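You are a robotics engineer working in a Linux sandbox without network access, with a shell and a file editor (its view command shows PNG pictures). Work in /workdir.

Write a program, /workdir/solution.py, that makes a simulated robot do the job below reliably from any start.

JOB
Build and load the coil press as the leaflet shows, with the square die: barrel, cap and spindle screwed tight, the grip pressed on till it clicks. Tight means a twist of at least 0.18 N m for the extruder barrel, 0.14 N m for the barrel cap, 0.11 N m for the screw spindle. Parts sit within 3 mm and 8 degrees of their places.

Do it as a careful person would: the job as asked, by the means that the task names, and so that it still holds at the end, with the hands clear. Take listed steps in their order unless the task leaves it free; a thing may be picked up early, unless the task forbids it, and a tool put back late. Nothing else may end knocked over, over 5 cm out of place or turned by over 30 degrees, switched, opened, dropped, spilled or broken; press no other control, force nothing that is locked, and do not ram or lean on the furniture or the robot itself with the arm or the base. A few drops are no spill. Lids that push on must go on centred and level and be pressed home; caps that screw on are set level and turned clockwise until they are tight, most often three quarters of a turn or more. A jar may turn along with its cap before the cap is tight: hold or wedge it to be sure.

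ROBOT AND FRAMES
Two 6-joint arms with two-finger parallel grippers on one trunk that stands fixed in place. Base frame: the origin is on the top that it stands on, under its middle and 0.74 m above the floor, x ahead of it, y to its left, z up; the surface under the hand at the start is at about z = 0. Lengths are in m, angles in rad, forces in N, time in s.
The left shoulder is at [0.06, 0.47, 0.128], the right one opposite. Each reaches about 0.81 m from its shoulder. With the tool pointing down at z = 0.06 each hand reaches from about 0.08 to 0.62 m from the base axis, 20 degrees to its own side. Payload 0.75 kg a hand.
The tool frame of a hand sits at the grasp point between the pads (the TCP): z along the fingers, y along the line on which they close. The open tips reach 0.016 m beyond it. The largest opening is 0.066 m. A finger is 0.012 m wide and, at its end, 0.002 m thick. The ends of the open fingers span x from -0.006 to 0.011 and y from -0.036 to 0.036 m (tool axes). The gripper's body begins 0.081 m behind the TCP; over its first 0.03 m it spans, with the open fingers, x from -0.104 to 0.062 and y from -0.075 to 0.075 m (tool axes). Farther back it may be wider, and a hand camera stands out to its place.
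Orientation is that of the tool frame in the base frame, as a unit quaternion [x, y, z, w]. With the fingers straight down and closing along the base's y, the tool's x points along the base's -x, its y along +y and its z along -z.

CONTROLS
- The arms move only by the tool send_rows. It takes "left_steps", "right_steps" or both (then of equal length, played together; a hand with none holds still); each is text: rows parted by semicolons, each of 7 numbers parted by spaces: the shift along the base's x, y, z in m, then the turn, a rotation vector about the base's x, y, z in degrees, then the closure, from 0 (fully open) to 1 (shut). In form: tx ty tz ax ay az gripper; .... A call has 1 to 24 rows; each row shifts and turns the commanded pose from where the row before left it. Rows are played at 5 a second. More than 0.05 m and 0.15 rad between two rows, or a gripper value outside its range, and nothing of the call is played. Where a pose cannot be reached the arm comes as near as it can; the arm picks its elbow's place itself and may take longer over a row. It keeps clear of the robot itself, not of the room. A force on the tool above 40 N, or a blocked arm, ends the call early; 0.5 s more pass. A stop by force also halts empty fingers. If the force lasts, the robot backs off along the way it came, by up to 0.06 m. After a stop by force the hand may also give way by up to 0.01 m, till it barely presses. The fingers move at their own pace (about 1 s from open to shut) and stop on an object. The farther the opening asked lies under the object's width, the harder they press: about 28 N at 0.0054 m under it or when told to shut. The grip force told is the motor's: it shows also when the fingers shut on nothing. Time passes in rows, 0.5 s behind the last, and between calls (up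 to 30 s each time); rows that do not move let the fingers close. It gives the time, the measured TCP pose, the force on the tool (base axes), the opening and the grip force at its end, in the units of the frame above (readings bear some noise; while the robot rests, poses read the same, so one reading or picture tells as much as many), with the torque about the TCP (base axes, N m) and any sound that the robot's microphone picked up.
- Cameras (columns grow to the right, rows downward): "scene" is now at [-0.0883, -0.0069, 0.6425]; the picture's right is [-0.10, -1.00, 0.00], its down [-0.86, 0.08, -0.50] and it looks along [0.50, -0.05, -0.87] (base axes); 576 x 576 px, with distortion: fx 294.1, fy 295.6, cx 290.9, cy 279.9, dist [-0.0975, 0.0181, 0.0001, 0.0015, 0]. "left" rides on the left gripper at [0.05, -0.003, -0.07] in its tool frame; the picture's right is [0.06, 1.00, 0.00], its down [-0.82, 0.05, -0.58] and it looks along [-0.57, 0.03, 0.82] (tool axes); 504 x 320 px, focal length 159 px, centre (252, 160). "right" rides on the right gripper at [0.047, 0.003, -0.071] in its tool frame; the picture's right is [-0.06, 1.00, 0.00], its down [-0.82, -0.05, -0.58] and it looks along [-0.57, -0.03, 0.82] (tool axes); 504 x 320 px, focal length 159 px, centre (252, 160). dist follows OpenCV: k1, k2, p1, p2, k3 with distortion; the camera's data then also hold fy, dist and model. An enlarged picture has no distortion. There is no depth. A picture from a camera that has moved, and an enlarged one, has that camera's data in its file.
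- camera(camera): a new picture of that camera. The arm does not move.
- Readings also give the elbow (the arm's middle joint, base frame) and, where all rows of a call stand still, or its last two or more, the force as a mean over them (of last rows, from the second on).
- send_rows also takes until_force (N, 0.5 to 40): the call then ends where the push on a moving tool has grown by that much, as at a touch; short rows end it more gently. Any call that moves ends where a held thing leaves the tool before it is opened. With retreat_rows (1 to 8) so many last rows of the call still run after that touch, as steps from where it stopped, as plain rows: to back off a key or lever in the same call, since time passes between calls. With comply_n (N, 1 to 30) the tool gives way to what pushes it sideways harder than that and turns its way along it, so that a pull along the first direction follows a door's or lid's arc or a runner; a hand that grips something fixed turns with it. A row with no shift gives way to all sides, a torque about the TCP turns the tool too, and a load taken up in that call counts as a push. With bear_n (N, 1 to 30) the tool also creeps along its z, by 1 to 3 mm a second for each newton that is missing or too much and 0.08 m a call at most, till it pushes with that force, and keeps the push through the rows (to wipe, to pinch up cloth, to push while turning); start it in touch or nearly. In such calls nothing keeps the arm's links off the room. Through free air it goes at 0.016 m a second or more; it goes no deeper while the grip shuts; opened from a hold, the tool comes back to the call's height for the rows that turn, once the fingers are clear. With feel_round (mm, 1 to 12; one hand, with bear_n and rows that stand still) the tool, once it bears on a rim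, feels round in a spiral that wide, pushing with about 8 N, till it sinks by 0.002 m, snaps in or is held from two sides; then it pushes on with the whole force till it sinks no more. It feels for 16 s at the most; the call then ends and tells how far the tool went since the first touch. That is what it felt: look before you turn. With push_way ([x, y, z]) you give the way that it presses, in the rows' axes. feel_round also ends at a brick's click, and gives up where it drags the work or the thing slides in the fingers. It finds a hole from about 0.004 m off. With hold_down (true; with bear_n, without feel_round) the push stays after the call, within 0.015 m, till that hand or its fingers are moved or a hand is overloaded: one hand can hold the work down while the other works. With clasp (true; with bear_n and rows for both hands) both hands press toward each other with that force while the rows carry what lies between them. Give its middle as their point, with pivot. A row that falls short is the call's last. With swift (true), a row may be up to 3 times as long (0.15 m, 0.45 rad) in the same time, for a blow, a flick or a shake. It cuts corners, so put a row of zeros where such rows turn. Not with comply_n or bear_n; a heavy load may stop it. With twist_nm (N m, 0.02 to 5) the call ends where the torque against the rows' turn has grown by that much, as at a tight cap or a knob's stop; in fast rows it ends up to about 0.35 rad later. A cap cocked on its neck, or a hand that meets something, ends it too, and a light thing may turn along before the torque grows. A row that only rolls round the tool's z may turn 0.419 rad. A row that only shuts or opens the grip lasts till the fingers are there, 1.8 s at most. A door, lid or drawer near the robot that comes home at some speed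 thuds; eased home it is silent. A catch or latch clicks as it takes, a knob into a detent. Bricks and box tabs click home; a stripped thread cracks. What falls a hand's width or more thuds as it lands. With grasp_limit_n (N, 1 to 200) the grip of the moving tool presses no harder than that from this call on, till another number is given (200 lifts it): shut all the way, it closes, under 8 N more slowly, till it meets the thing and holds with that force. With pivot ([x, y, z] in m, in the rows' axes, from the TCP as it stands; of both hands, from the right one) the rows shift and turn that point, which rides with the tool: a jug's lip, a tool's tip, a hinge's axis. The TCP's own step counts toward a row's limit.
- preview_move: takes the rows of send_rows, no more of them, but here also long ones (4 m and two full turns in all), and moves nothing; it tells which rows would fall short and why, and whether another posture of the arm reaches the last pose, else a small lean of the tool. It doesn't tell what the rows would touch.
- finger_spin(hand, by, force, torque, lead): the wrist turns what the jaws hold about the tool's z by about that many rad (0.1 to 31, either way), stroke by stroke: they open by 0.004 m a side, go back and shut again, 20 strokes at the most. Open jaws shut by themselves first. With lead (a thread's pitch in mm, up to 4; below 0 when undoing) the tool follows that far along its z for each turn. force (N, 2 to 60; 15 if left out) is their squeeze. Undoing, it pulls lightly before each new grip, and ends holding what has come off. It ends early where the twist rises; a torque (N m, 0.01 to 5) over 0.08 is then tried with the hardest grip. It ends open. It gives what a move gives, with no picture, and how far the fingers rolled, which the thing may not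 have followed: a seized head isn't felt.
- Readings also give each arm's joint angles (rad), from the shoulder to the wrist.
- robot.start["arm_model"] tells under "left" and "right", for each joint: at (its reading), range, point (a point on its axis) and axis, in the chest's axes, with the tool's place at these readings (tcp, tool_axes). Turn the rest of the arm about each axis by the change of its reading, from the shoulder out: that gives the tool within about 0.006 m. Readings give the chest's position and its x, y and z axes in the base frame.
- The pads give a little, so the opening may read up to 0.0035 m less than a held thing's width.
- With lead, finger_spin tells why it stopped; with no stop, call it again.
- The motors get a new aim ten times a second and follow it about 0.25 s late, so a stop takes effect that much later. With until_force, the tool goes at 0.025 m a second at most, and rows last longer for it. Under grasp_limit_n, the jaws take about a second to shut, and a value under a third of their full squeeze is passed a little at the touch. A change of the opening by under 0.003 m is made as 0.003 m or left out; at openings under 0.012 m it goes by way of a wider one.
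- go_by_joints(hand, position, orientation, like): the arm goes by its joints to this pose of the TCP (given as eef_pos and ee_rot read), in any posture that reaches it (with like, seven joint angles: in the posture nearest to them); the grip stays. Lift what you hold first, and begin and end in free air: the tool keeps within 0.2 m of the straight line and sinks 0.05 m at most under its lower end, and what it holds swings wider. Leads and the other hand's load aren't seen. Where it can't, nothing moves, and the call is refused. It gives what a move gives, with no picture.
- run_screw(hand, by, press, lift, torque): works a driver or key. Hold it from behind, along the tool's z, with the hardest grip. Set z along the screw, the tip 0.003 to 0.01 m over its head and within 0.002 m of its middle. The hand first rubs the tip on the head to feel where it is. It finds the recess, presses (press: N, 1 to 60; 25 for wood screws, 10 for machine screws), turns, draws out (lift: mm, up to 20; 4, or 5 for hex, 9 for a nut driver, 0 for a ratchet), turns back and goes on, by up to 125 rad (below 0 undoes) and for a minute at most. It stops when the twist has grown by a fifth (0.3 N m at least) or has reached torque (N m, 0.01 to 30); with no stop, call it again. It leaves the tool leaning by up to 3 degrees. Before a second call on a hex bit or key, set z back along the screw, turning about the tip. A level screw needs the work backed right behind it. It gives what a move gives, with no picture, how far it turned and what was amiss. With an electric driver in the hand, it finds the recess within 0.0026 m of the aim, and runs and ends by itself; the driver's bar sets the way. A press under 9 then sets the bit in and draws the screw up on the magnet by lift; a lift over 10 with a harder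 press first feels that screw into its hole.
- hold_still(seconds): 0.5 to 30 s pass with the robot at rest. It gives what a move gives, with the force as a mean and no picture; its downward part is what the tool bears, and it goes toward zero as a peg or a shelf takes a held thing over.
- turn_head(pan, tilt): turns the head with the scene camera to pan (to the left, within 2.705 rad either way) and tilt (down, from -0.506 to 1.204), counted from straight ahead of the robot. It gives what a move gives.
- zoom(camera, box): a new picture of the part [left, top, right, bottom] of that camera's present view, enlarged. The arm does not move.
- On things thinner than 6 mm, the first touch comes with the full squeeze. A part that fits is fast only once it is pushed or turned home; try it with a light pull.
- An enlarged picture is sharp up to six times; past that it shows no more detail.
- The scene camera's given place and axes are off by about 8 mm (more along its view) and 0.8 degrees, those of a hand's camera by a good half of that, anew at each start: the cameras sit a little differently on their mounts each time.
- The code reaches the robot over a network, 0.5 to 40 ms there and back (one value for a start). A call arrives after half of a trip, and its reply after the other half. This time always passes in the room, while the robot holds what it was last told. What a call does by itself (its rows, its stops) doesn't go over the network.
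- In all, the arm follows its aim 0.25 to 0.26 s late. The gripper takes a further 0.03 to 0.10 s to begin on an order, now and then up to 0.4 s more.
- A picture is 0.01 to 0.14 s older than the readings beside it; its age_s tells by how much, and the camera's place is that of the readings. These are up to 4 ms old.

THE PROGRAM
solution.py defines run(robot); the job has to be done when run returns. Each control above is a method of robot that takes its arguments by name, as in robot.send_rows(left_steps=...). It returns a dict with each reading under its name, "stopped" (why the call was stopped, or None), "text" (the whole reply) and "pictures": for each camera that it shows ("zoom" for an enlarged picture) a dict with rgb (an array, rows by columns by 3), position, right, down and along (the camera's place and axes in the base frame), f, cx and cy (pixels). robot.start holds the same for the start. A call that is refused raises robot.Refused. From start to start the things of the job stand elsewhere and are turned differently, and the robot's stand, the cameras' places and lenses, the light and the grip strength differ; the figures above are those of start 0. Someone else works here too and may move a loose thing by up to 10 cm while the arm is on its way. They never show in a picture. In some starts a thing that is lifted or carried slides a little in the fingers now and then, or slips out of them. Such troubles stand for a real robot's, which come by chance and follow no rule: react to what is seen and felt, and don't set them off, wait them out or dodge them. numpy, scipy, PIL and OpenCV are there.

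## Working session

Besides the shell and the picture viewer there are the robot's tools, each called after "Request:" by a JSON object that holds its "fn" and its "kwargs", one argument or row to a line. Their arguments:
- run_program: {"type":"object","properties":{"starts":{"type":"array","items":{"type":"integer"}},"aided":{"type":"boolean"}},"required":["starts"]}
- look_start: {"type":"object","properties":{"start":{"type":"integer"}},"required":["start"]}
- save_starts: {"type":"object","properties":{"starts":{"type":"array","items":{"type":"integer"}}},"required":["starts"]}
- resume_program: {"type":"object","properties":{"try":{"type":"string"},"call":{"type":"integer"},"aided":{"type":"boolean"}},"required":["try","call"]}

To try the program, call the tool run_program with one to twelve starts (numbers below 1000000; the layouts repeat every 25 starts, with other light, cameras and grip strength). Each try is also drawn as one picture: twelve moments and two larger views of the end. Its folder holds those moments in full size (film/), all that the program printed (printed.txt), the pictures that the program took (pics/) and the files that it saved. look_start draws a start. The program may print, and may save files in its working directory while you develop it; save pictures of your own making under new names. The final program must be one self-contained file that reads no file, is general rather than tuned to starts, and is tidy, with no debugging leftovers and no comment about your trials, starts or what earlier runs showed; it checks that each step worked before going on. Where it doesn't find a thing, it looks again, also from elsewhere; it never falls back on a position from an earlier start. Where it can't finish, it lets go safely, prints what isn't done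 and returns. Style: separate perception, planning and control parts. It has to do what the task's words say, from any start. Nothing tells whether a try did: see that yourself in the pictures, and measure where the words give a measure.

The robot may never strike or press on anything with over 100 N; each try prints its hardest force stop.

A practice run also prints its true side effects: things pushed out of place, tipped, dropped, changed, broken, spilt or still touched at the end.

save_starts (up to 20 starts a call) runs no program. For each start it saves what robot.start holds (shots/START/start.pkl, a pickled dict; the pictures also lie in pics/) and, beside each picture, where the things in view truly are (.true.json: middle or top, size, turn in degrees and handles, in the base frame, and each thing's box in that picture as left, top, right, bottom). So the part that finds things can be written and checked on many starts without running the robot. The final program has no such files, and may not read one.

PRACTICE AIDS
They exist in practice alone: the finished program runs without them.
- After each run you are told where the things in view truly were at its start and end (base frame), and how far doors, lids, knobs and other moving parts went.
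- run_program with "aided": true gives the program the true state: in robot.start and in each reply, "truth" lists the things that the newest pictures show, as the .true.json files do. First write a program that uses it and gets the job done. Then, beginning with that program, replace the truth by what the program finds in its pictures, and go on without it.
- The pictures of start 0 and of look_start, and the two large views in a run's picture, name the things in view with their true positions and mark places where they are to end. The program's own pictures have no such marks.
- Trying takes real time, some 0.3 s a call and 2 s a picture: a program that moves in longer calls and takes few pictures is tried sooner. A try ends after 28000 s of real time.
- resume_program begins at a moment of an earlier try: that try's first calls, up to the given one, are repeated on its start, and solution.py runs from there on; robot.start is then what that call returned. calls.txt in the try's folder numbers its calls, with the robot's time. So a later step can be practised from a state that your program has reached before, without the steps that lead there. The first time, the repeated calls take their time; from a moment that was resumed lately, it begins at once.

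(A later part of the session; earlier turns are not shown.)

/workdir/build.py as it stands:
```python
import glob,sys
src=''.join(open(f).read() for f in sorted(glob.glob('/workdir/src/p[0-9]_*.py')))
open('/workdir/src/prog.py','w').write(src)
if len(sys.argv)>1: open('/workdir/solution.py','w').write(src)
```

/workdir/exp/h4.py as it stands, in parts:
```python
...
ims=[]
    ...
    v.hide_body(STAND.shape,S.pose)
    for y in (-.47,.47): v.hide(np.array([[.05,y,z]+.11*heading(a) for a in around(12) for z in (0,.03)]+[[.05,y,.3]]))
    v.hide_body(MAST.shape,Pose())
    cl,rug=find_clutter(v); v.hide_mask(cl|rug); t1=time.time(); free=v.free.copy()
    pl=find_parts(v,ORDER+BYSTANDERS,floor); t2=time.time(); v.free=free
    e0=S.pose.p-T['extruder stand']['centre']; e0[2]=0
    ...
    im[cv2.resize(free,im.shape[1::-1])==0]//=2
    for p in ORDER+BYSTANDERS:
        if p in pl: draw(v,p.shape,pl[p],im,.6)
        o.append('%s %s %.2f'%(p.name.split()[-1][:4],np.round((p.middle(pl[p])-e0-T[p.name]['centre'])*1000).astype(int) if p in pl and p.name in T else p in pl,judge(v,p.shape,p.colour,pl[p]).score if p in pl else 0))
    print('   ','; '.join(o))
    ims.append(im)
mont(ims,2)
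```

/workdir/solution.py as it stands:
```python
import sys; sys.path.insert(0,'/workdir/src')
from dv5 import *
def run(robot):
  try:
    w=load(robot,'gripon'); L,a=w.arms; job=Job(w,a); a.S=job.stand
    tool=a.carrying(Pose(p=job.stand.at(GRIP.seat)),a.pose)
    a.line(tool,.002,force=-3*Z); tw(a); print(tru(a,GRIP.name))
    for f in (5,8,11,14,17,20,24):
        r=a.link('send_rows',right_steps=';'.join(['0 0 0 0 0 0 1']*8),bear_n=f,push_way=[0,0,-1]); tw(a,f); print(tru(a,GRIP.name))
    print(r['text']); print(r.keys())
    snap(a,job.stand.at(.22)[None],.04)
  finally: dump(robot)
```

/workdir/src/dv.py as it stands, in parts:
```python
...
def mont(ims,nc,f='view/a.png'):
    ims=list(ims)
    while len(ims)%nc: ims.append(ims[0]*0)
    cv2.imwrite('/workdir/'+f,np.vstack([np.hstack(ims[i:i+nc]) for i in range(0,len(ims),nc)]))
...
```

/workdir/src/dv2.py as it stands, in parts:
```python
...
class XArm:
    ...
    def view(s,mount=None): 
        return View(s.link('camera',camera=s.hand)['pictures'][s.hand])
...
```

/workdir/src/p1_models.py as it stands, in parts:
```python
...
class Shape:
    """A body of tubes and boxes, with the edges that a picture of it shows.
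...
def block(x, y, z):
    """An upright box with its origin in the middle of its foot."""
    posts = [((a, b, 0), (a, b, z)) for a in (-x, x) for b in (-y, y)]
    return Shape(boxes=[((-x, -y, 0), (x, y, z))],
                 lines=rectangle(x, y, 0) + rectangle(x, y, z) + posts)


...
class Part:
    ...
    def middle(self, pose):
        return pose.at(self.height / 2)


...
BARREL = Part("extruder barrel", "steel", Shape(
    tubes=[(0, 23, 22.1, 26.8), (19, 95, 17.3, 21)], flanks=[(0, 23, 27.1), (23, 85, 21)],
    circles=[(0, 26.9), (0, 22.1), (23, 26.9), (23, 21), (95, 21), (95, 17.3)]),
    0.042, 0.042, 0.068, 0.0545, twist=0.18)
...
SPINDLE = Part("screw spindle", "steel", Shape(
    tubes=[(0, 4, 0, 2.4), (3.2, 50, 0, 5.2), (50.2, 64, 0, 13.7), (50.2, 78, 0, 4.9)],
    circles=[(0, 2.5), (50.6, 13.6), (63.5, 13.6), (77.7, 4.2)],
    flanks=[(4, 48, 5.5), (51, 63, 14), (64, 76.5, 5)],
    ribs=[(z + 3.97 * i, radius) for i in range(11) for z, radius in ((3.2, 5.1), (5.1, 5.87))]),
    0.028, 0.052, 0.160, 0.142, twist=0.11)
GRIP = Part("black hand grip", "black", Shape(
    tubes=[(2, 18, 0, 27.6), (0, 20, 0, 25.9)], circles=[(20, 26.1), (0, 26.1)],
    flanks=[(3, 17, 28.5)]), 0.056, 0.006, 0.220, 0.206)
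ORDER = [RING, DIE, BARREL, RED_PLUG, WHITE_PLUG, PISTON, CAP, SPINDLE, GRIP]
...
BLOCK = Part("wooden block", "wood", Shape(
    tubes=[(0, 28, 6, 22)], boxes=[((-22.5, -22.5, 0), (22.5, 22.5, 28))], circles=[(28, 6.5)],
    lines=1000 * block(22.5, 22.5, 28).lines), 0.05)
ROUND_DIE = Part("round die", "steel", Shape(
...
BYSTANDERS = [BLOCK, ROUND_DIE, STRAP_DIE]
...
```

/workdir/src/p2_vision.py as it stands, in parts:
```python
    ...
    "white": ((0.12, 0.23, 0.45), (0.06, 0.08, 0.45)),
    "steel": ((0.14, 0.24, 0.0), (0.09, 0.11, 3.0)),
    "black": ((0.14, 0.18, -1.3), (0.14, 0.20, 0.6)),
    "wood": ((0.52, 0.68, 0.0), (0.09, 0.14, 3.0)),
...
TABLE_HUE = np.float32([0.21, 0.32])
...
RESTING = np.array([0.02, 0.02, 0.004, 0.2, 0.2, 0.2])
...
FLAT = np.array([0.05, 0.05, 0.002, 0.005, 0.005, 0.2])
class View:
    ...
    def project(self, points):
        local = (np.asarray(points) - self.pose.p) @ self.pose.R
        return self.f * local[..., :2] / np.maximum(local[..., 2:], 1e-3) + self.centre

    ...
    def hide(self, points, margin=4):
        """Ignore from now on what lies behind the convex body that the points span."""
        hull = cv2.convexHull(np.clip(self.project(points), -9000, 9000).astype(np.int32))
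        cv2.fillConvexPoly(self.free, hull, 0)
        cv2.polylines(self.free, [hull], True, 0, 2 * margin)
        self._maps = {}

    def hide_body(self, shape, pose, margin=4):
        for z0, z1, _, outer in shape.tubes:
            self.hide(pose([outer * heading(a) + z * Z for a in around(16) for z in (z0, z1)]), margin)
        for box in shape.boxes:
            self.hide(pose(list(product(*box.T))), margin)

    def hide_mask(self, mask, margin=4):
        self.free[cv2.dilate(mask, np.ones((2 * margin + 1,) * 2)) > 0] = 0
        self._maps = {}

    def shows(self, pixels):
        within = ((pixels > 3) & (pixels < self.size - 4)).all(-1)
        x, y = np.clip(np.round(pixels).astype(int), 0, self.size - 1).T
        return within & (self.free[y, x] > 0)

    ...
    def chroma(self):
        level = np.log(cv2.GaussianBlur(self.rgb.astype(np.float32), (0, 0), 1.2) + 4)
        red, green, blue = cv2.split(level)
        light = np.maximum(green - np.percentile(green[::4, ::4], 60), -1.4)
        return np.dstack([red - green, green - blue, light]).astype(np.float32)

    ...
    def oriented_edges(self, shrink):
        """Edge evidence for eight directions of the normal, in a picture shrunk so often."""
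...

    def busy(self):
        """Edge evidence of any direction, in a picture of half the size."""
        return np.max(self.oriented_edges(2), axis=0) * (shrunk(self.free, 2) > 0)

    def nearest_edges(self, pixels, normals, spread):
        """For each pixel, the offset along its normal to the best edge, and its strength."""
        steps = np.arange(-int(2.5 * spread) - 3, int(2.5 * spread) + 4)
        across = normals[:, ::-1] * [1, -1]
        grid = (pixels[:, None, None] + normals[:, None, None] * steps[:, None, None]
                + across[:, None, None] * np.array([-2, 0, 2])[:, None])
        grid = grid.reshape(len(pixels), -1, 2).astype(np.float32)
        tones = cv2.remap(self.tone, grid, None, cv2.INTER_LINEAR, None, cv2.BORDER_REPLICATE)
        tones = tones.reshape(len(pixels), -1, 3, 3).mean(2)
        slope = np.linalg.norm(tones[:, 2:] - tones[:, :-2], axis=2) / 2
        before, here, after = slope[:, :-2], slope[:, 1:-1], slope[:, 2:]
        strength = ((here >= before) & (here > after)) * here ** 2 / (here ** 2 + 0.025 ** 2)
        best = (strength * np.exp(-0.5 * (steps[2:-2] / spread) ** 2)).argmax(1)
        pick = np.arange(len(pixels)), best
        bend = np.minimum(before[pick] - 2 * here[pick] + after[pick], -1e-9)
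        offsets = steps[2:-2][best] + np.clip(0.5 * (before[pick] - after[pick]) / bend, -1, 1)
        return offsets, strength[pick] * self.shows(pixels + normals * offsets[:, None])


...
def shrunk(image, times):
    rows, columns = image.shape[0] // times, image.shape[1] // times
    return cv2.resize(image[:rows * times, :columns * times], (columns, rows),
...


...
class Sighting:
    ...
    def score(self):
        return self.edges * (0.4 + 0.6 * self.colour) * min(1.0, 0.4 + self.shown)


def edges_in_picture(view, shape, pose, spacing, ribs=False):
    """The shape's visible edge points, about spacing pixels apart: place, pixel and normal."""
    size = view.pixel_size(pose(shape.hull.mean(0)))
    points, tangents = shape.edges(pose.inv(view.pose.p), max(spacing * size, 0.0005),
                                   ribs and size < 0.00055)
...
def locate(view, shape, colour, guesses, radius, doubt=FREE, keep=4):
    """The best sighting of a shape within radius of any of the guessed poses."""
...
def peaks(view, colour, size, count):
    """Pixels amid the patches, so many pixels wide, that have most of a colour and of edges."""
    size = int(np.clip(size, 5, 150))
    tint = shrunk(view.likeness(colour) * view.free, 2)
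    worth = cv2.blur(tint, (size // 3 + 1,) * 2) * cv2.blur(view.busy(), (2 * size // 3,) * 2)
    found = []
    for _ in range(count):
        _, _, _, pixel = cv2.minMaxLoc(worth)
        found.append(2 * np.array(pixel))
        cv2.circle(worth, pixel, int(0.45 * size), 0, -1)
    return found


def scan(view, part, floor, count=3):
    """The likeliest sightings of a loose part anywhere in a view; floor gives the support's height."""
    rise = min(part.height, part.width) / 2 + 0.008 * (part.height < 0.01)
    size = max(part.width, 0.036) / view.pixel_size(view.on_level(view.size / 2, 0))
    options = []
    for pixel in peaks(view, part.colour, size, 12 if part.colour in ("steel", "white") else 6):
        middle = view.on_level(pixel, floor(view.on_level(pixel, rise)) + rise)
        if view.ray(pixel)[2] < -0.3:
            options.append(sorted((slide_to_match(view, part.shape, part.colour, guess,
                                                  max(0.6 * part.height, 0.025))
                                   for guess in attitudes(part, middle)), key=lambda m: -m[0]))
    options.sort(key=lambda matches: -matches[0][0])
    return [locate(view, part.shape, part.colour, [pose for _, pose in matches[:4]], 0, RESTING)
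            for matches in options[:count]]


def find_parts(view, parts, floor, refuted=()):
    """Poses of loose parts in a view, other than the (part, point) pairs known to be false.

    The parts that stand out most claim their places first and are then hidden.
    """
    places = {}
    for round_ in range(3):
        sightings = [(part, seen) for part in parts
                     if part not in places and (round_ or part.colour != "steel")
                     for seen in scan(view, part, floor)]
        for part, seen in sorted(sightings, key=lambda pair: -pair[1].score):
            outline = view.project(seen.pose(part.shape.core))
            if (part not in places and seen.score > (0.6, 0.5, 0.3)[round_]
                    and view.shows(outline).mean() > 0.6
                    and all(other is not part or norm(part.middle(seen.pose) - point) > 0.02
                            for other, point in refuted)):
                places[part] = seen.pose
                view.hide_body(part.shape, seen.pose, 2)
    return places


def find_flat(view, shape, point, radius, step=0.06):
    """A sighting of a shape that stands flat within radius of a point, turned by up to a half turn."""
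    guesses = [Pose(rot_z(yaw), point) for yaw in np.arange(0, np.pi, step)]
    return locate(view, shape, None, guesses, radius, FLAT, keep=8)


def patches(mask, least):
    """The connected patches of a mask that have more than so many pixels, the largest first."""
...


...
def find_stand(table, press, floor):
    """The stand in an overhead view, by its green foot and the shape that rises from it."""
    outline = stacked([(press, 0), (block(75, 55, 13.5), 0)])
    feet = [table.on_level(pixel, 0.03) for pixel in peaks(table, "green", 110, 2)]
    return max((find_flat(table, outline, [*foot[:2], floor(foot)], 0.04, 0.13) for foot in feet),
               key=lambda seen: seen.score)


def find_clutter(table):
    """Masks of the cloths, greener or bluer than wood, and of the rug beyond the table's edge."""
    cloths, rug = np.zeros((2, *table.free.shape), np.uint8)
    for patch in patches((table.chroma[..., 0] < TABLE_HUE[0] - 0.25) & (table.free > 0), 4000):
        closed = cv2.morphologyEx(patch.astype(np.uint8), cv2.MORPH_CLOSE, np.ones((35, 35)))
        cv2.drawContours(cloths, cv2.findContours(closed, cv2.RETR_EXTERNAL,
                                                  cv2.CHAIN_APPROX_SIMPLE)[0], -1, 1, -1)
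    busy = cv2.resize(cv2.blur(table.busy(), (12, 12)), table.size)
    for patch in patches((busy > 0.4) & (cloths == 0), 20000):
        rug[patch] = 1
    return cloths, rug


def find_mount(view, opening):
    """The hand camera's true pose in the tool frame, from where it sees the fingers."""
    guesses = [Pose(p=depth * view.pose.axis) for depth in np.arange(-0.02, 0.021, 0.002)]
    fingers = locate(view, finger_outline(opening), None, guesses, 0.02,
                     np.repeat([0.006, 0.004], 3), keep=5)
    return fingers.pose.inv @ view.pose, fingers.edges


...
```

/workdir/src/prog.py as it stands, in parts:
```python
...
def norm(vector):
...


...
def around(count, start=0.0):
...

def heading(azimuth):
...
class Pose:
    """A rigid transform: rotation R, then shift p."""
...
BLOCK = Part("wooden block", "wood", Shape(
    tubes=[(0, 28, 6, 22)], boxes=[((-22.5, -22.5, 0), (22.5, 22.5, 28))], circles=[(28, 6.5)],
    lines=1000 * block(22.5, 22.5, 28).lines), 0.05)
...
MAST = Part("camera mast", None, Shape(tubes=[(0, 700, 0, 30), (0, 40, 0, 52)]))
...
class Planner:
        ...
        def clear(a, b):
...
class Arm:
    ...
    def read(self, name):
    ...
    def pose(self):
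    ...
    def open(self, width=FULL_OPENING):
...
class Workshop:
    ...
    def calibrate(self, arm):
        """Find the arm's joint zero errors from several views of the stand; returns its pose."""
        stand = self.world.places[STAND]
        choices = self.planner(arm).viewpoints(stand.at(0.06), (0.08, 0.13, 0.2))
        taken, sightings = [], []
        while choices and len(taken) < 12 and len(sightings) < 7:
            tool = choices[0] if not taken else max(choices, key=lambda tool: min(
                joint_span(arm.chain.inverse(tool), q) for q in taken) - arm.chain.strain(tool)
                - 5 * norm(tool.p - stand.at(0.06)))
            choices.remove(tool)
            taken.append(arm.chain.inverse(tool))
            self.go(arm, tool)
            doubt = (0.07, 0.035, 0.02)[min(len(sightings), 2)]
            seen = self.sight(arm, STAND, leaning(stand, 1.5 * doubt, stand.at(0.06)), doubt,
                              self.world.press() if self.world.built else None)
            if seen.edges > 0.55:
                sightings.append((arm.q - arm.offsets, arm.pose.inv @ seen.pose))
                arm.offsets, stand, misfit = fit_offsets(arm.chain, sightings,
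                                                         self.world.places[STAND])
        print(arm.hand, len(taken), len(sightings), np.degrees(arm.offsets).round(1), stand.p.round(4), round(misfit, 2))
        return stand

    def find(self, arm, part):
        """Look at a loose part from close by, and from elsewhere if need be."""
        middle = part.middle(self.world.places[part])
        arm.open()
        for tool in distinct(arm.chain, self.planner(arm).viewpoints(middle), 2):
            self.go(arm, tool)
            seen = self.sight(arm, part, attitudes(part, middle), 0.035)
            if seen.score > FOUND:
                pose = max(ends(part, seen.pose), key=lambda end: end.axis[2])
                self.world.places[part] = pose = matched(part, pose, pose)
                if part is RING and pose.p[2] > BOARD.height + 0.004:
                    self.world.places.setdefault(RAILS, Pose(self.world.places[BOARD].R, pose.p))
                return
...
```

View /workdir/view/a.png

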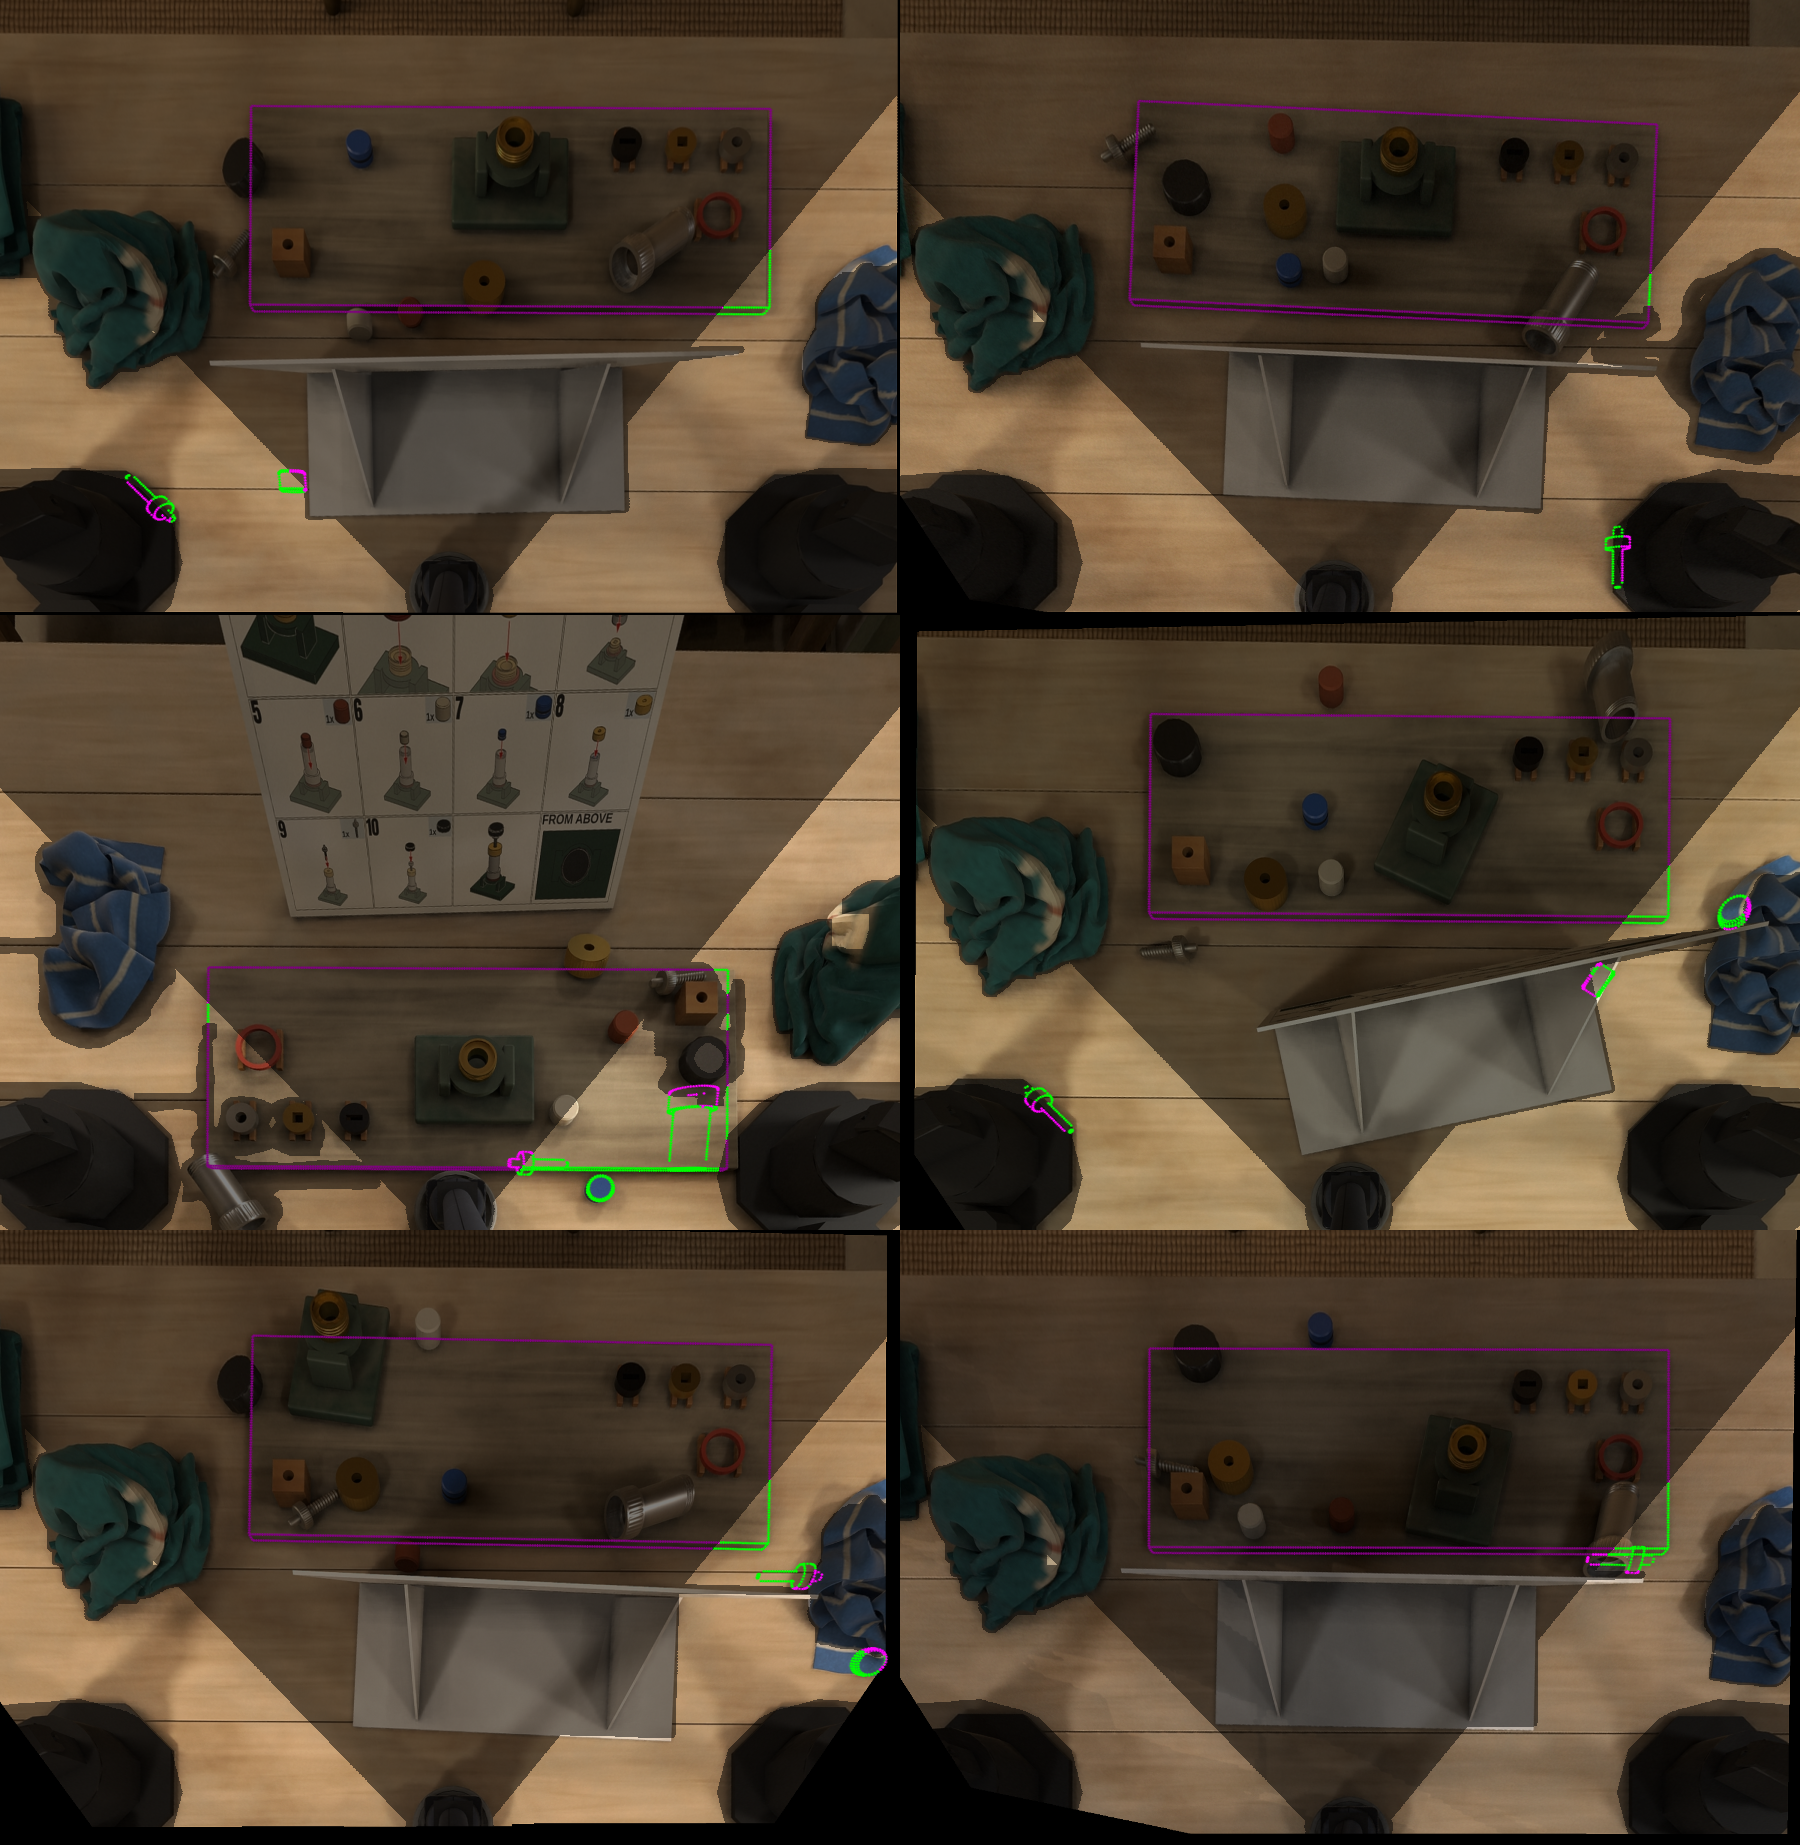

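```bash
cd /workdir; python - <<'E'
p='src/p2_vision.py'; s=open(p).read()
a=s.index('def find_clutter('); b=s.index('def find_mount(')
s=s[:a]+'''def find_cloths(table):
    """A mask of the large patches of an overhead view that are greener or bluer than wood."""
    odd = ((table.chroma[..., 0] < TABLE_HUE[0] - 0.25) & (table.free > 0)).astype(np.uint8)
    cloths = np.zeros(odd.shape, np.uint8)
    for patch in patches(cv2.morphologyEx(odd, cv2.MORPH_CLOSE, np.ones((15, 15))), 4500):
        closed = cv2.morphologyEx(patch.astype(np.uint8), cv2.MORPH_CLOSE, np.ones((45, 45)))
        outlines, _ = cv2.findContours(closed, cv2.RETR_EXTERNAL, cv2.CHAIN_APPROX_SIMPLE)
        cv2.drawContours(cloths, outlines, -1, 1, -1)
    return cloths


'''+s[b:]
s=s.replace('''    worth = cv2.blur(tint, (size // 3 + 1,) * 2) * cv2.blur(view.busy(), (2 * size // 3,) * 2)
''','''    busy = np.max(view.oriented_edges(2), axis=0) * shrunk(view.free, 2)
    busy = cv2.blur(busy, (2 * size // 3,) * 2) - 0.7 * cv2.blur(busy, (2 * size,) * 2)
    worth = cv2.blur(tint, (size // 3 + 1,) * 2) * busy
''')
a=s.index('    def busy(self)'); b=s.index('    def nearest_edges(')
s=s[:a]+s[b:]
s=s.replace("view.shows(outline).mean() > 0.6","view.shows(outline).mean() > 0.7")
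open(p,'w').write(s)
s=open('exp/h4.py').read()
s=s.replace("""+.11*heading(a) for a in around(12) for z in (0,.03)]+[[.05,y,.3]]))""","""+r*heading(a) for a in around(12) for z,r in ((0,.125),(.2,.07))]))""")
s=s.replace("v.hide_body(MAST.shape,Pose())","v.hide(np.array([[x,0,0]+.056*heading(a) for a in around(12) for x in (0,-.15)]))")
s=s.replace("cl,rug=find_clutter(v); v.hide_mask(cl|rug)","v.hide_mask(find_cloths(v))")
s=s.replace("    ims.append(im)","""    ims.append(im)
    if BLOCK in pl:
        o=[]
        for w,h in product((20,22.5),(24,28,32,36)):
            sh=Shape(tubes=[(0,h,6,w)],boxes=[((-w,-w,0),(w,w,h))],circles=[(h,6.5)],lines=1000*block(w,w,h).lines)
            o.append(locate(v,sh,None,[Pose(Bp.R,[*pl[BLOCK].p[:2],.012])],.01,FLAT).edges)
        print('   block',np.array(o))""")
open('exp/h4.py','w').write(s)
E
python build.py; python exp/h4.py; python -c "
import cv2;i=cv2.imread('view/a.png');cv2.imwrite('view/a.png',cv2.resize(i,None,fx=.75,fy=.75,interpolation=cv2.INTER_AREA))"
```

```text
0 stand [ 4.7  -2.43  0.  ] board [-1.83 -1.73] leaf [-0.59  1.45] t 4 20
    ring [-2  0 -2] 0.82; die [-4  1  1] 0.71; barr [-1  1 -2] 0.70; plug [ 3  1 -5] 0.72; plug [ 3  1 -4] 0.55; pist [ 0 -1 -1] 0.86; cap [ 1  1 -3] 0.82; spin [-2 -2  1] 0.47; grip [ 9  2 -9] 0.54; bloc True 0.48; die [-5  1  1] 0.61; die [-3  0  0] 0.57
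   block [0.78 0.85 0.66 0.63 0.42 0.48 0.37 0.34]
3 stand [-2.67 14.45  0.  ] board [-0.99  1.39] leaf [-0.53  2.87] t 4 14
    ring [-4 -1 -1] 0.87; die [-5 -1  1] 0.83; barr [-11   5   0] 0.51; plug [1 0 1] 0.82; plug [1 1 0] 0.63; pist [1 1 1] 0.78; cap [1 0 0] 0.84; spin [-4 -2  9] 0.59; grip [2 0 2] 0.61; bloc True 0.46; die [-6  0  1] 0.74; die [-4 -1  1] 0.66
   block [0.77 0.88 0.74 0.74 0.42 0.46 0.35 0.38]
8 stand [ 2.87 -5.83  0.  ] board [-2.19  7.82] leaf [-9.46  1.24] t 4 17
    ring [-2  6  3] 0.81; die [-3  5  3] 0.77; barr [-8 10 -9] 0.41; plug [-2 -3  1] 0.76; plug [ 2 -6  0] 0.70; pist [-4 -6  2] 0.74; cap [ 3 -3 -5] 0.78; spin [  5  -8 -10] 0.54; grip [-2 -6  0] 0.62; bloc True 0.52; die [-3  7  3] 0.82; die [-4  3  3] 0.79
   block [0.72 0.82 0.67 0.69 0.44 0.58 0.43 0.43]
10 stand [13.53 -4.47  0.  ] board [-1.59  1.31] leaf [-2.76  1.96] t 4 17
    ring [-3  0 -1] 0.89; die [-5  1  1] 0.83; barr [-1  3  2] 0.38; plug [0 0 1] 0.85; plug [0 1 0] 0.78; pist [0 1 1] 0.86; cap [1 1 0] 0.87; spin [3 5 2] 0.56; grip [2 0 2] 0.55; bloc True 0.52; die [-6  1  1] 0.83; die [-4  0  1] 0.71
   block [0.76 0.87 0.73 0.68 0.48 0.46 0.38 0.38]
15 stand [ 6.34 -5.24  0.  ] board [-5.29 -0.06] leaf [-1.87  0.59] t 4 16
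    ring [-6 -1  0] 0.88; die [-8 -1  1] 0.85; barr [-6 -1  1] 0.68; plug [-9  0  7] 0.82; plug [  7   0 -10] 0.79; pist [-4  0  1] 0.79; cap [-4  0  0] 0.91; spin [-5  1  2] 0.62; grip [ 4  2 -7] 0.58; bloc True 0.46; die [-9 -1  1] 0.83; die [-7 -1  1] 0.77
   block [0.76 0.83 0.79 0.72 0.46 0.47 0.43 0.4 ]
17 stand [-23.75  -0.56   0.  ] board [12.15 -1.83] leaf [15.69 -1.  ] t 4 22
    ring [11 -3  0] 0.84; die [10 -2  1] 0.83; barr [ 24 512 -11] 0.28; plug [12 -2  1] 0.68; plug [13 -1  0] 0.75; pist [12 -2  1] 0.78; cap [13 -1  0] 0.85; spin [-107  -46  -10] 0.44; grip [12 -2  2] 0.49; bloc True 0.54; die [-96 607   1] 0.33; die False 0.00
   block [0.76 0.87 0.73 0.69 0.45 0.54 0.46 0.42]
```

View /workdir/view/a.png

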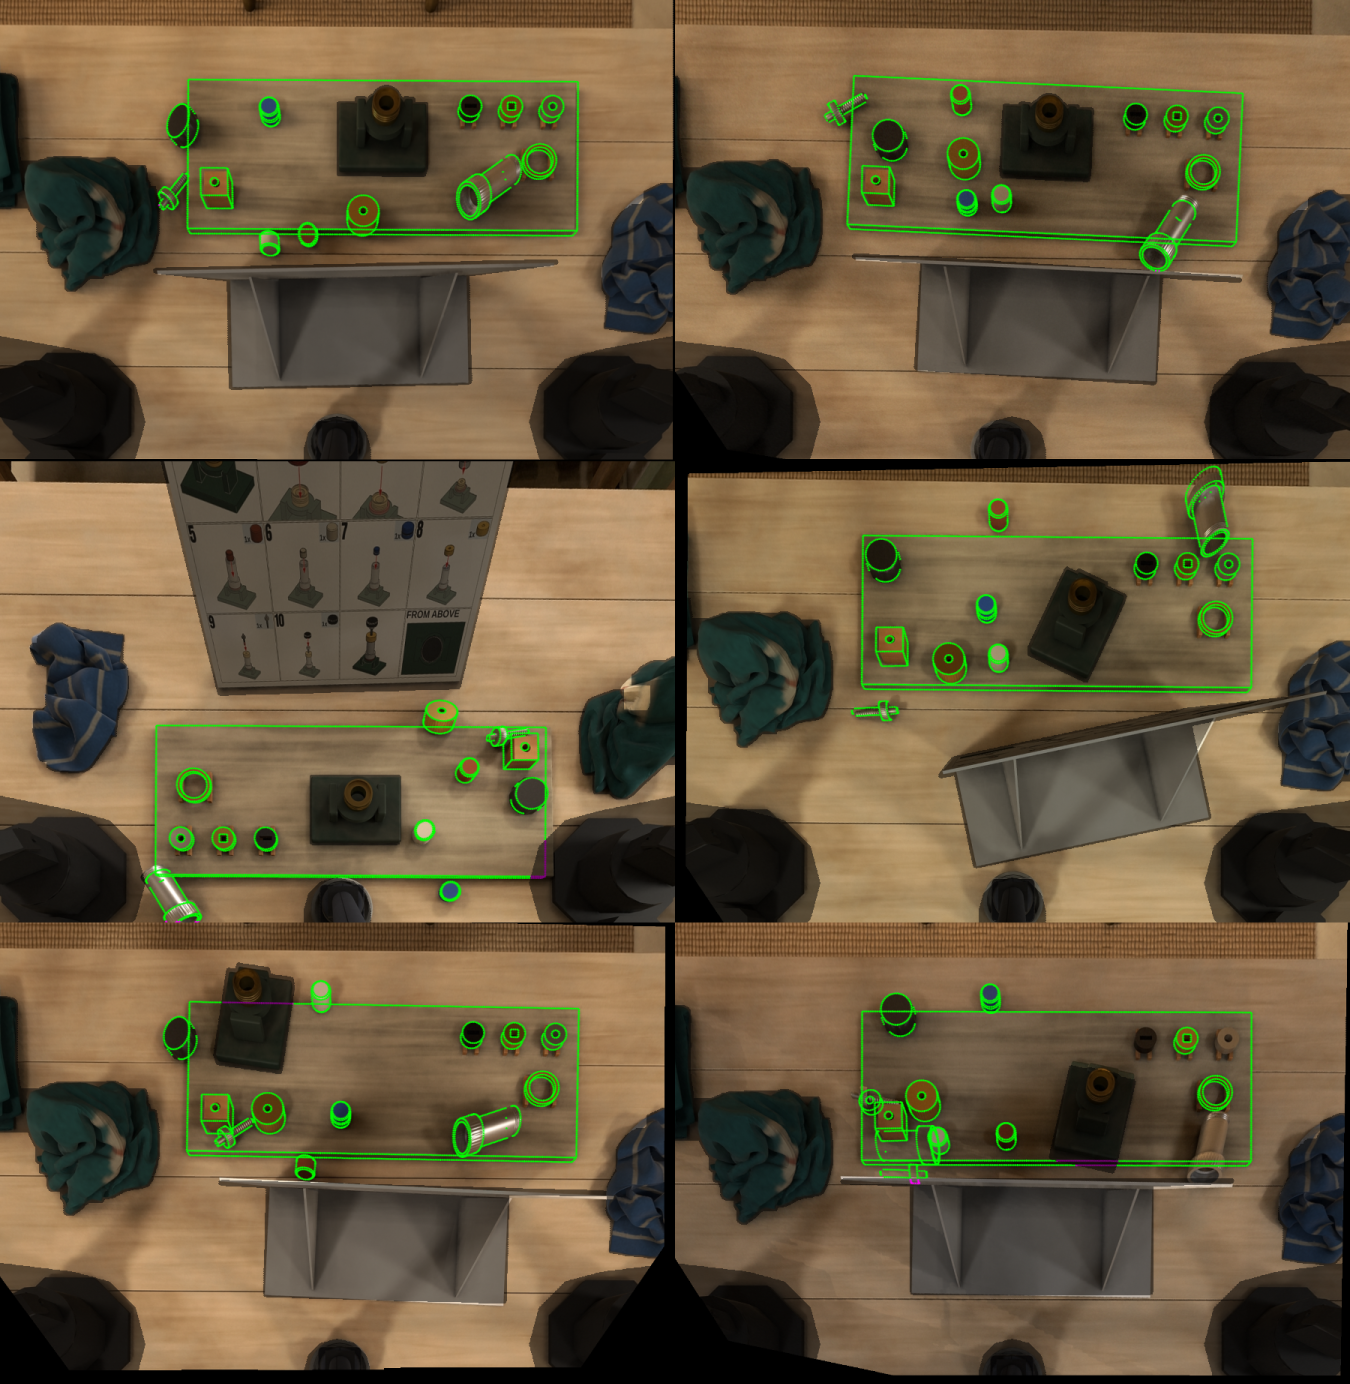

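```bash
cd /workdir; python - <<'E'
p='src/p2_vision.py'; s=open(p).read()
s=s.replace('''"steel": ((0.14, 0.24, 0.0), (0.09, 0.11, 3.0)),''','''"steel": ((0.18, 0.27, 0.0), (0.2, 0.22, 3.0)),''')
s=s.replace('''"black": ((0.14, 0.18, -1.3), (0.14, 0.20, 0.6)),''','''"black": ((0.17, 0.2, -1.4), (0.2, 0.25, 0.45)),''')
a=s.index('    return max((find_flat(table, outline'); b=s.index('def find_cloths')
s=s[:a]+'''    rough = max((find_flat(table, outline, [*foot[:2], floor(foot)], 0.04, 0.13) for foot in feet),
                key=lambda seen: seen.score)
    top = locate(table, press, None, [rough.pose], 0.025, FLAT).pose
    return max(rough, find_flat(table, outline, top.p, 0, 0.13), key=lambda seen: seen.score)


'''+s[b:]
open(p,'w').write(s)
p='src/p1_models.py'; s=open(p).read()
s=s.replace('''tubes=[(0, 28, 6, 22)], boxes=[((-22.5, -22.5, 0), (22.5, 22.5, 28))], circles=[(28, 6.5)],
    lines=1000 * block(22.5, 22.5, 28).lines), 0.05)''','''tubes=[(0, 28, 6, 20)], boxes=[((-20, -20, 0), (20, 20, 28))], circles=[(28, 6.5)],
    lines=1000 * block(20, 20, 28).lines), 0.05)''')
open(p,'w').write(s)
s=open('exp/h4.py').read()
a=s.index("    if BLOCK in pl:"); b=s.index("mont(ims")
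s=s[:a]+s[b:]
s=s.replace("    pl=find_parts(v,ORDER+BYSTANDERS,floor);","    SC.clear(); pl=find_parts(v,ORDER+BYSTANDERS,floor);")
s=s.replace("ims=[]","""ims=[]; import prog; SC=[]; _s=prog.scan
def sc(v,p,*a):
    r=_s(v,p,*a); SC.append((p,r)); return r
prog.scan=sc""")
s=s.replace("    ims.append(im)","""    ims.append(im)
    for p,r in SC:
        if p in (BARREL,SPINDLE): print('      ',p.name[-6:],[(int(1000*norm(p.middle(x.pose)-e0-T[p.name]['centre'])),round(x.edges,2),round(x.colour,2),round(x.shown,2)) for x in r])""")
s=s.replace("for p in ORDER+BYSTANDERS:\n        if p in pl: draw","for p in [BARREL,SPINDLE,GRIP]+BYSTANDERS:\n        if p in pl: draw")
open('exp/h4.py','w').write(s)
E
python build.py; python exp/h4.py
```

```text
0 stand [ 4.7  -2.43  0.  ] board [-1.83 -1.73] leaf [-0.59  1.45] t 5 15
    barr [-1  1 -2] 0.77; spin [-2 -2  2] 0.50; grip [ 9  2 -9] 0.54; bloc True 0.83; die [-5  1  1] 0.74; die [-3  0  0] 0.71
       barrel [(2, 0.77, 0.99, 1.0), (2, 0.77, 0.99, 1.0), (554, 0.27, 0.99, 1.0)]
       pindle [(3, 0.5, 0.99, 1.0), (207, 0.37, 0.97, 0.89), (523, 0.44, 0.98, 1.0)]
       pindle [(3, 0.5, 0.99, 1.0), (420, 0.34, 0.98, 1.0), (789, 0.59, 0.69, 1.0)]
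3 stand [-2.67 14.45  0.  ] board [-0.99  1.39] leaf [-0.53  2.87] t 4 11
    barr [-63  39 -11] 0.61; spin [-4 -2  9] 0.60; grip [2 0 2] 0.61; bloc True 0.81; die [196 903 -11] 0.52; die [-4 -1  1] 0.77
       barrel [(10, 0.54, 0.98, 1.0), (74, 0.64, 0.98, 0.56), (10, 0.54, 0.98, 1.0)]
       pindle [(595, 0.37, 1.0, 1.0), (9, 0.6, 0.99, 1.0), (7, 0.6, 0.99, 1.0)]
8 stand [ 0.65 -6.65  0.  ] board [0.03 8.63] leaf [-7.24  2.05] t 5 17
    barr [ 10 -19 -10] 0.41; spin [ 0 -1  2] 0.57; grip [ 0 -5  0] 0.57; bloc True 0.67; die [-122   -1  -11] 0.46; die [-2  4  3] 0.79
       barrel [(618, 0.31, 0.98, 1.0), (54, 0.41, 0.96, 0.79), (54, 0.42, 0.96, 0.79)]
       pindle [(1, 0.6, 0.99, 0.9), (1, 0.6, 0.99, 0.9), (13, 0.58, 0.99, 0.91)]
       barrel [(54, 0.41, 0.96, 0.79), (54, 0.42, 0.96, 0.79), (23, 0.41, 0.99, 1.0)]
10 stand [14.08 -4.53  0.  ] board [-2.14  1.37] leaf [-3.31  2.02] t 5 17
    barr [-2  3  2] 0.46; spin [2 6 2] 0.60; grip [1 1 2] 0.59; bloc True 0.84; die [-7  1  1] 0.87; die [-4  0  1] 0.87
       barrel [(3, 0.47, 0.97, 1.0), (579, 0.33, 0.96, 1.0), (658, 0.34, 1.0, 1.0)]
       pindle [(6, 0.6, 0.99, 1.0), (6, 0.6, 0.99, 1.0), (6, 0.6, 0.99, 1.0)]
       barrel [(3, 0.47, 0.97, 1.0), (344, 0.72, 0.98, 0.46), (561, 0.39, 1.0, 0.45)]
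15 stand [ 7.49 -4.98  0.  ] board [-6.44 -0.32] leaf [-3.01  0.33] t 5 14
    barr [-7 -1  1] 0.76; spin [-6  1  2] 0.62; grip [ 3  2 -7] 0.58; bloc True 0.80; die [-10  -1   1] 0.86; die [-8 -1  1] 0.89
       barrel [(7, 0.78, 0.97, 1.0), (7, 0.77, 0.97, 1.0), (563, 0.26, 0.98, 1.0)]
       pindle [(422, 0.47, 0.87, 1.0), (422, 0.47, 0.87, 1.0), (431, 0.47, 0.87, 1.0)]
       pindle [(654, 0.63, 0.88, 0.73), (624, 0.6, 0.88, 0.8), (6, 0.61, 1.0, 0.79)]
17 stand [-11.41  -2.89   0.  ] board [-0.19  0.49] leaf [3.35 1.32] t 5 18
    barr [-1 -3 -7] 0.61; spin [ -95 -142    2] 0.29; grip [0 0 2] 0.52; bloc True 0.86; die [-2  0  1] 0.77; die [-1  0  1] 0.79
       barrel [(7, 0.62, 0.98, 0.87), (589, 0.32, 0.97, 1.0), (109, 0.34, 1.0, 0.66)]
       pindle [(2, 0.63, 0.99, 0.81), (542, 0.43, 0.98, 0.95), (215, 0.35, 0.97, 0.89)]
       pindle [(2, 0.63, 0.99, 0.81), (170, 0.35, 0.99, 0.77), (215, 0.35, 0.97, 0.89)]
```

```bash
cd /workdir; python - <<'E'
p='src/p2_vision.py'; s=open(p).read()
s=s.replace('''        return self.edges * (0.4 + 0.6 * self.colour) * min(1.0, 0.4 + self.shown)
''','''        return self.edges * (0.4 + 0.6 * self.colour) * min(1.0, 0.4 + self.shown)

    @property
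    def proof(self):
        """Like the score, but hidden edges count as no better than chance."""
        return (self.edges * self.shown + 0.2 * (1 - self.shown)) * (0.2 + 0.8 * self.colour)
''')
a=s.index('    options.sort(key=lambda matches'); b=s.index('def find_flat(')
s=s[:a]+'''    sightings = []
    for matches in sorted(options, key=lambda matches: -matches[0][0]):
        poses = [pose for _, pose in matches[:5]]
        if len(sightings) < count and all(
                norm(part.middle(poses[0]) - part.middle(seen.pose)) > 0.008 for seen in sightings):
            sightings.append(locate(view, part.shape, part.colour, poses, 0, RESTING))
    return sightings


def find_parts(view, parts, floor, refuted=()):
    """Poses of loose parts in a view, other than the (part, point) pairs known to be false.

    The parts that stand out most claim their places first and are then hidden.
    """
    places = {}
    for least in (0.6, 0.55, 0.3):
        sightings = [(part, seen) for part in parts
                     if part not in places and (least < 0.6 or part.colour != "steel")
                     for seen in scan(view, part, floor)]
        for part, seen in sorted(sightings, key=lambda pair: -pair[1].proof):
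            if (part not in places and seen.proof > least
                    and view.shows(view.project(seen.pose(part.shape.core))).mean() > 0.5
                    and all(other is not part or norm(part.middle(seen.pose) - point) > 0.02
                            for other, point in refuted)):
                places[part] = seen.pose
                view.hide_body(part.shape, seen.pose, 1)
    return places


'''+s[b:]
s=s.replace('''def find_mount(''','''def find_floor(table):
    """A mask of the rug that an overhead view shows beyond the table's edge."""
    warmth = cv2.blur(table.chroma[..., :2] - TABLE_HUE, (9, 9))
    grain = cv2.resize(cv2.blur(np.max(table.oriented_edges(2), axis=0), (9, 9)), table.size)
    rug = ((warmth > 0.04) & (warmth < 0.35)).all(2) & (grain > 0.25) & (table.free > 0)
    return np.any([np.zeros(rug.shape), *patches(rug, 15000)], axis=0).astype(np.uint8)


def find_mount(''')
open(p,'w').write(s)
s=open('exp/h4.py').read()
s=s.replace("v.hide_mask(find_cloths(v))","v.hide_mask(find_cloths(v)|find_floor(v))")
s=s.replace("[(int(1000*norm(p.middle(x.pose)-e0-T[p.name]['centre'])),round(x.edges,2),round(x.colour,2),round(x.shown,2)) for x in r]","[(int(1000*norm(p.middle(x.pose)-e0-T[p.name]['centre'])),round(x.proof,2)) for x in r]")
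open('exp/h4.py','w').write(s)
E
python build.py; python exp/h4.py;python -c "
import cv2;i=cv2.imread('view/a.png');cv2.imwrite('view/a.png',cv2.resize(i,None,fx=.6,fy=.6,interpolation=cv2.INTER_AREA))"
```

```text
0 stand [ 4.7  -2.43  0.  ] board [-1.83 -1.73] leaf [-0.59  1.45] t 6 23
    barr [-1  1 -2] 0.77; spin [-116 -151    2] 0.40; grip [ 9  2 -9] 0.54; bloc True 0.83; die [-5  1  1] 0.74; die [-3  0  0] 0.71
       barrel [(2, 0.77), (5, 0.43), (490, 0.27)]
       pindle [(402, 0.29), (190, 0.34), (3, 0.5)]
       pindle [(398, 0.29), (190, 0.33), (190, 0.34)]
3 stand [-2.67 14.45  0.  ] board [-0.99  1.39] leaf [-0.53  2.87] t 6 16
    barr [37 24  1] 0.55; spin [-4 -2  9] 0.60; grip [2 0 2] 0.61; bloc True 0.81; die [-6  0  1] 0.77; die [-4 -1  1] 0.77
       barrel [(44, 0.55), (74, 0.44), (74, 0.44)]
       pindle [(611, 0.36), (9, 0.6), (7, 0.6)]
8 stand [ 0.65 -6.65  0.  ] board [0.03 8.63] leaf [-7.24  2.05] t 6 18
    barr [34  0  1] 0.52; spin [ 0 -1  2] 0.57; grip [ 0 -5  0] 0.57; bloc True 0.67; die [-122   -1  -11] 0.46; die [-2  4  3] 0.79
       barrel [(618, 0.31), (14, 0.38), (54, 0.36)]
       pindle [(1, 0.56), (13, 0.54), (623, 0.5)]
       barrel [(14, 0.38), (54, 0.36), (34, 0.48)]
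10 stand [14.08 -4.53  0.  ] board [-2.14  1.37] leaf [-3.31  2.02] t 6 17
    barr [0 2 1] 0.51; spin [2 6 2] 0.60; grip [1 1 2] 0.59; bloc True 0.84; die [-7  1  1] 0.87; die [-4  0  1] 0.87
       barrel [(2, 0.45), (579, 0.32), (579, 0.32)]
       pindle [(6, 0.6), (660, 0.44), (408, 0.33)]
       barrel [(13, 0.43), (2, 0.44), (344, 0.43)]
15 stand [ 7.49 -4.98  0.  ] board [-6.44 -0.32] leaf [-3.01  0.33] t 5 17
    barr [-7 -1  1] 0.76; spin [-6  1  2] 0.62; grip [ 3  2 -7] 0.58; bloc True 0.80; die [-10  -1   1] 0.86; die [-8 -1  1] 0.89
       barrel [(7, 0.76), (547, 0.27), (562, 0.29)]
       pindle [(422, 0.42), (422, 0.42), (11, 0.52)]
       pindle [(11, 0.52), (6, 0.53), (223, 0.31)]
17 stand [-11.41  -2.89   0.  ] board [-0.19  0.49] leaf [3.35 1.32] t 6 23
    barr [-2 -3 -8] 0.56; spin [0 1 2] 0.52; grip [0 0 2] 0.52; bloc True 0.86; die [-2  0  1] 0.77; die [-1  0  1] 0.79
       barrel [(8, 0.52), (591, 0.35), (109, 0.29)]
       pindle [(2, 0.55), (208, 0.34), (542, 0.41)]
       barrel [(8, 0.52), (591, 0.35), (109, 0.29)]
       pindle [(2, 0.55), (208, 0.34), (542, 0.41)]
```

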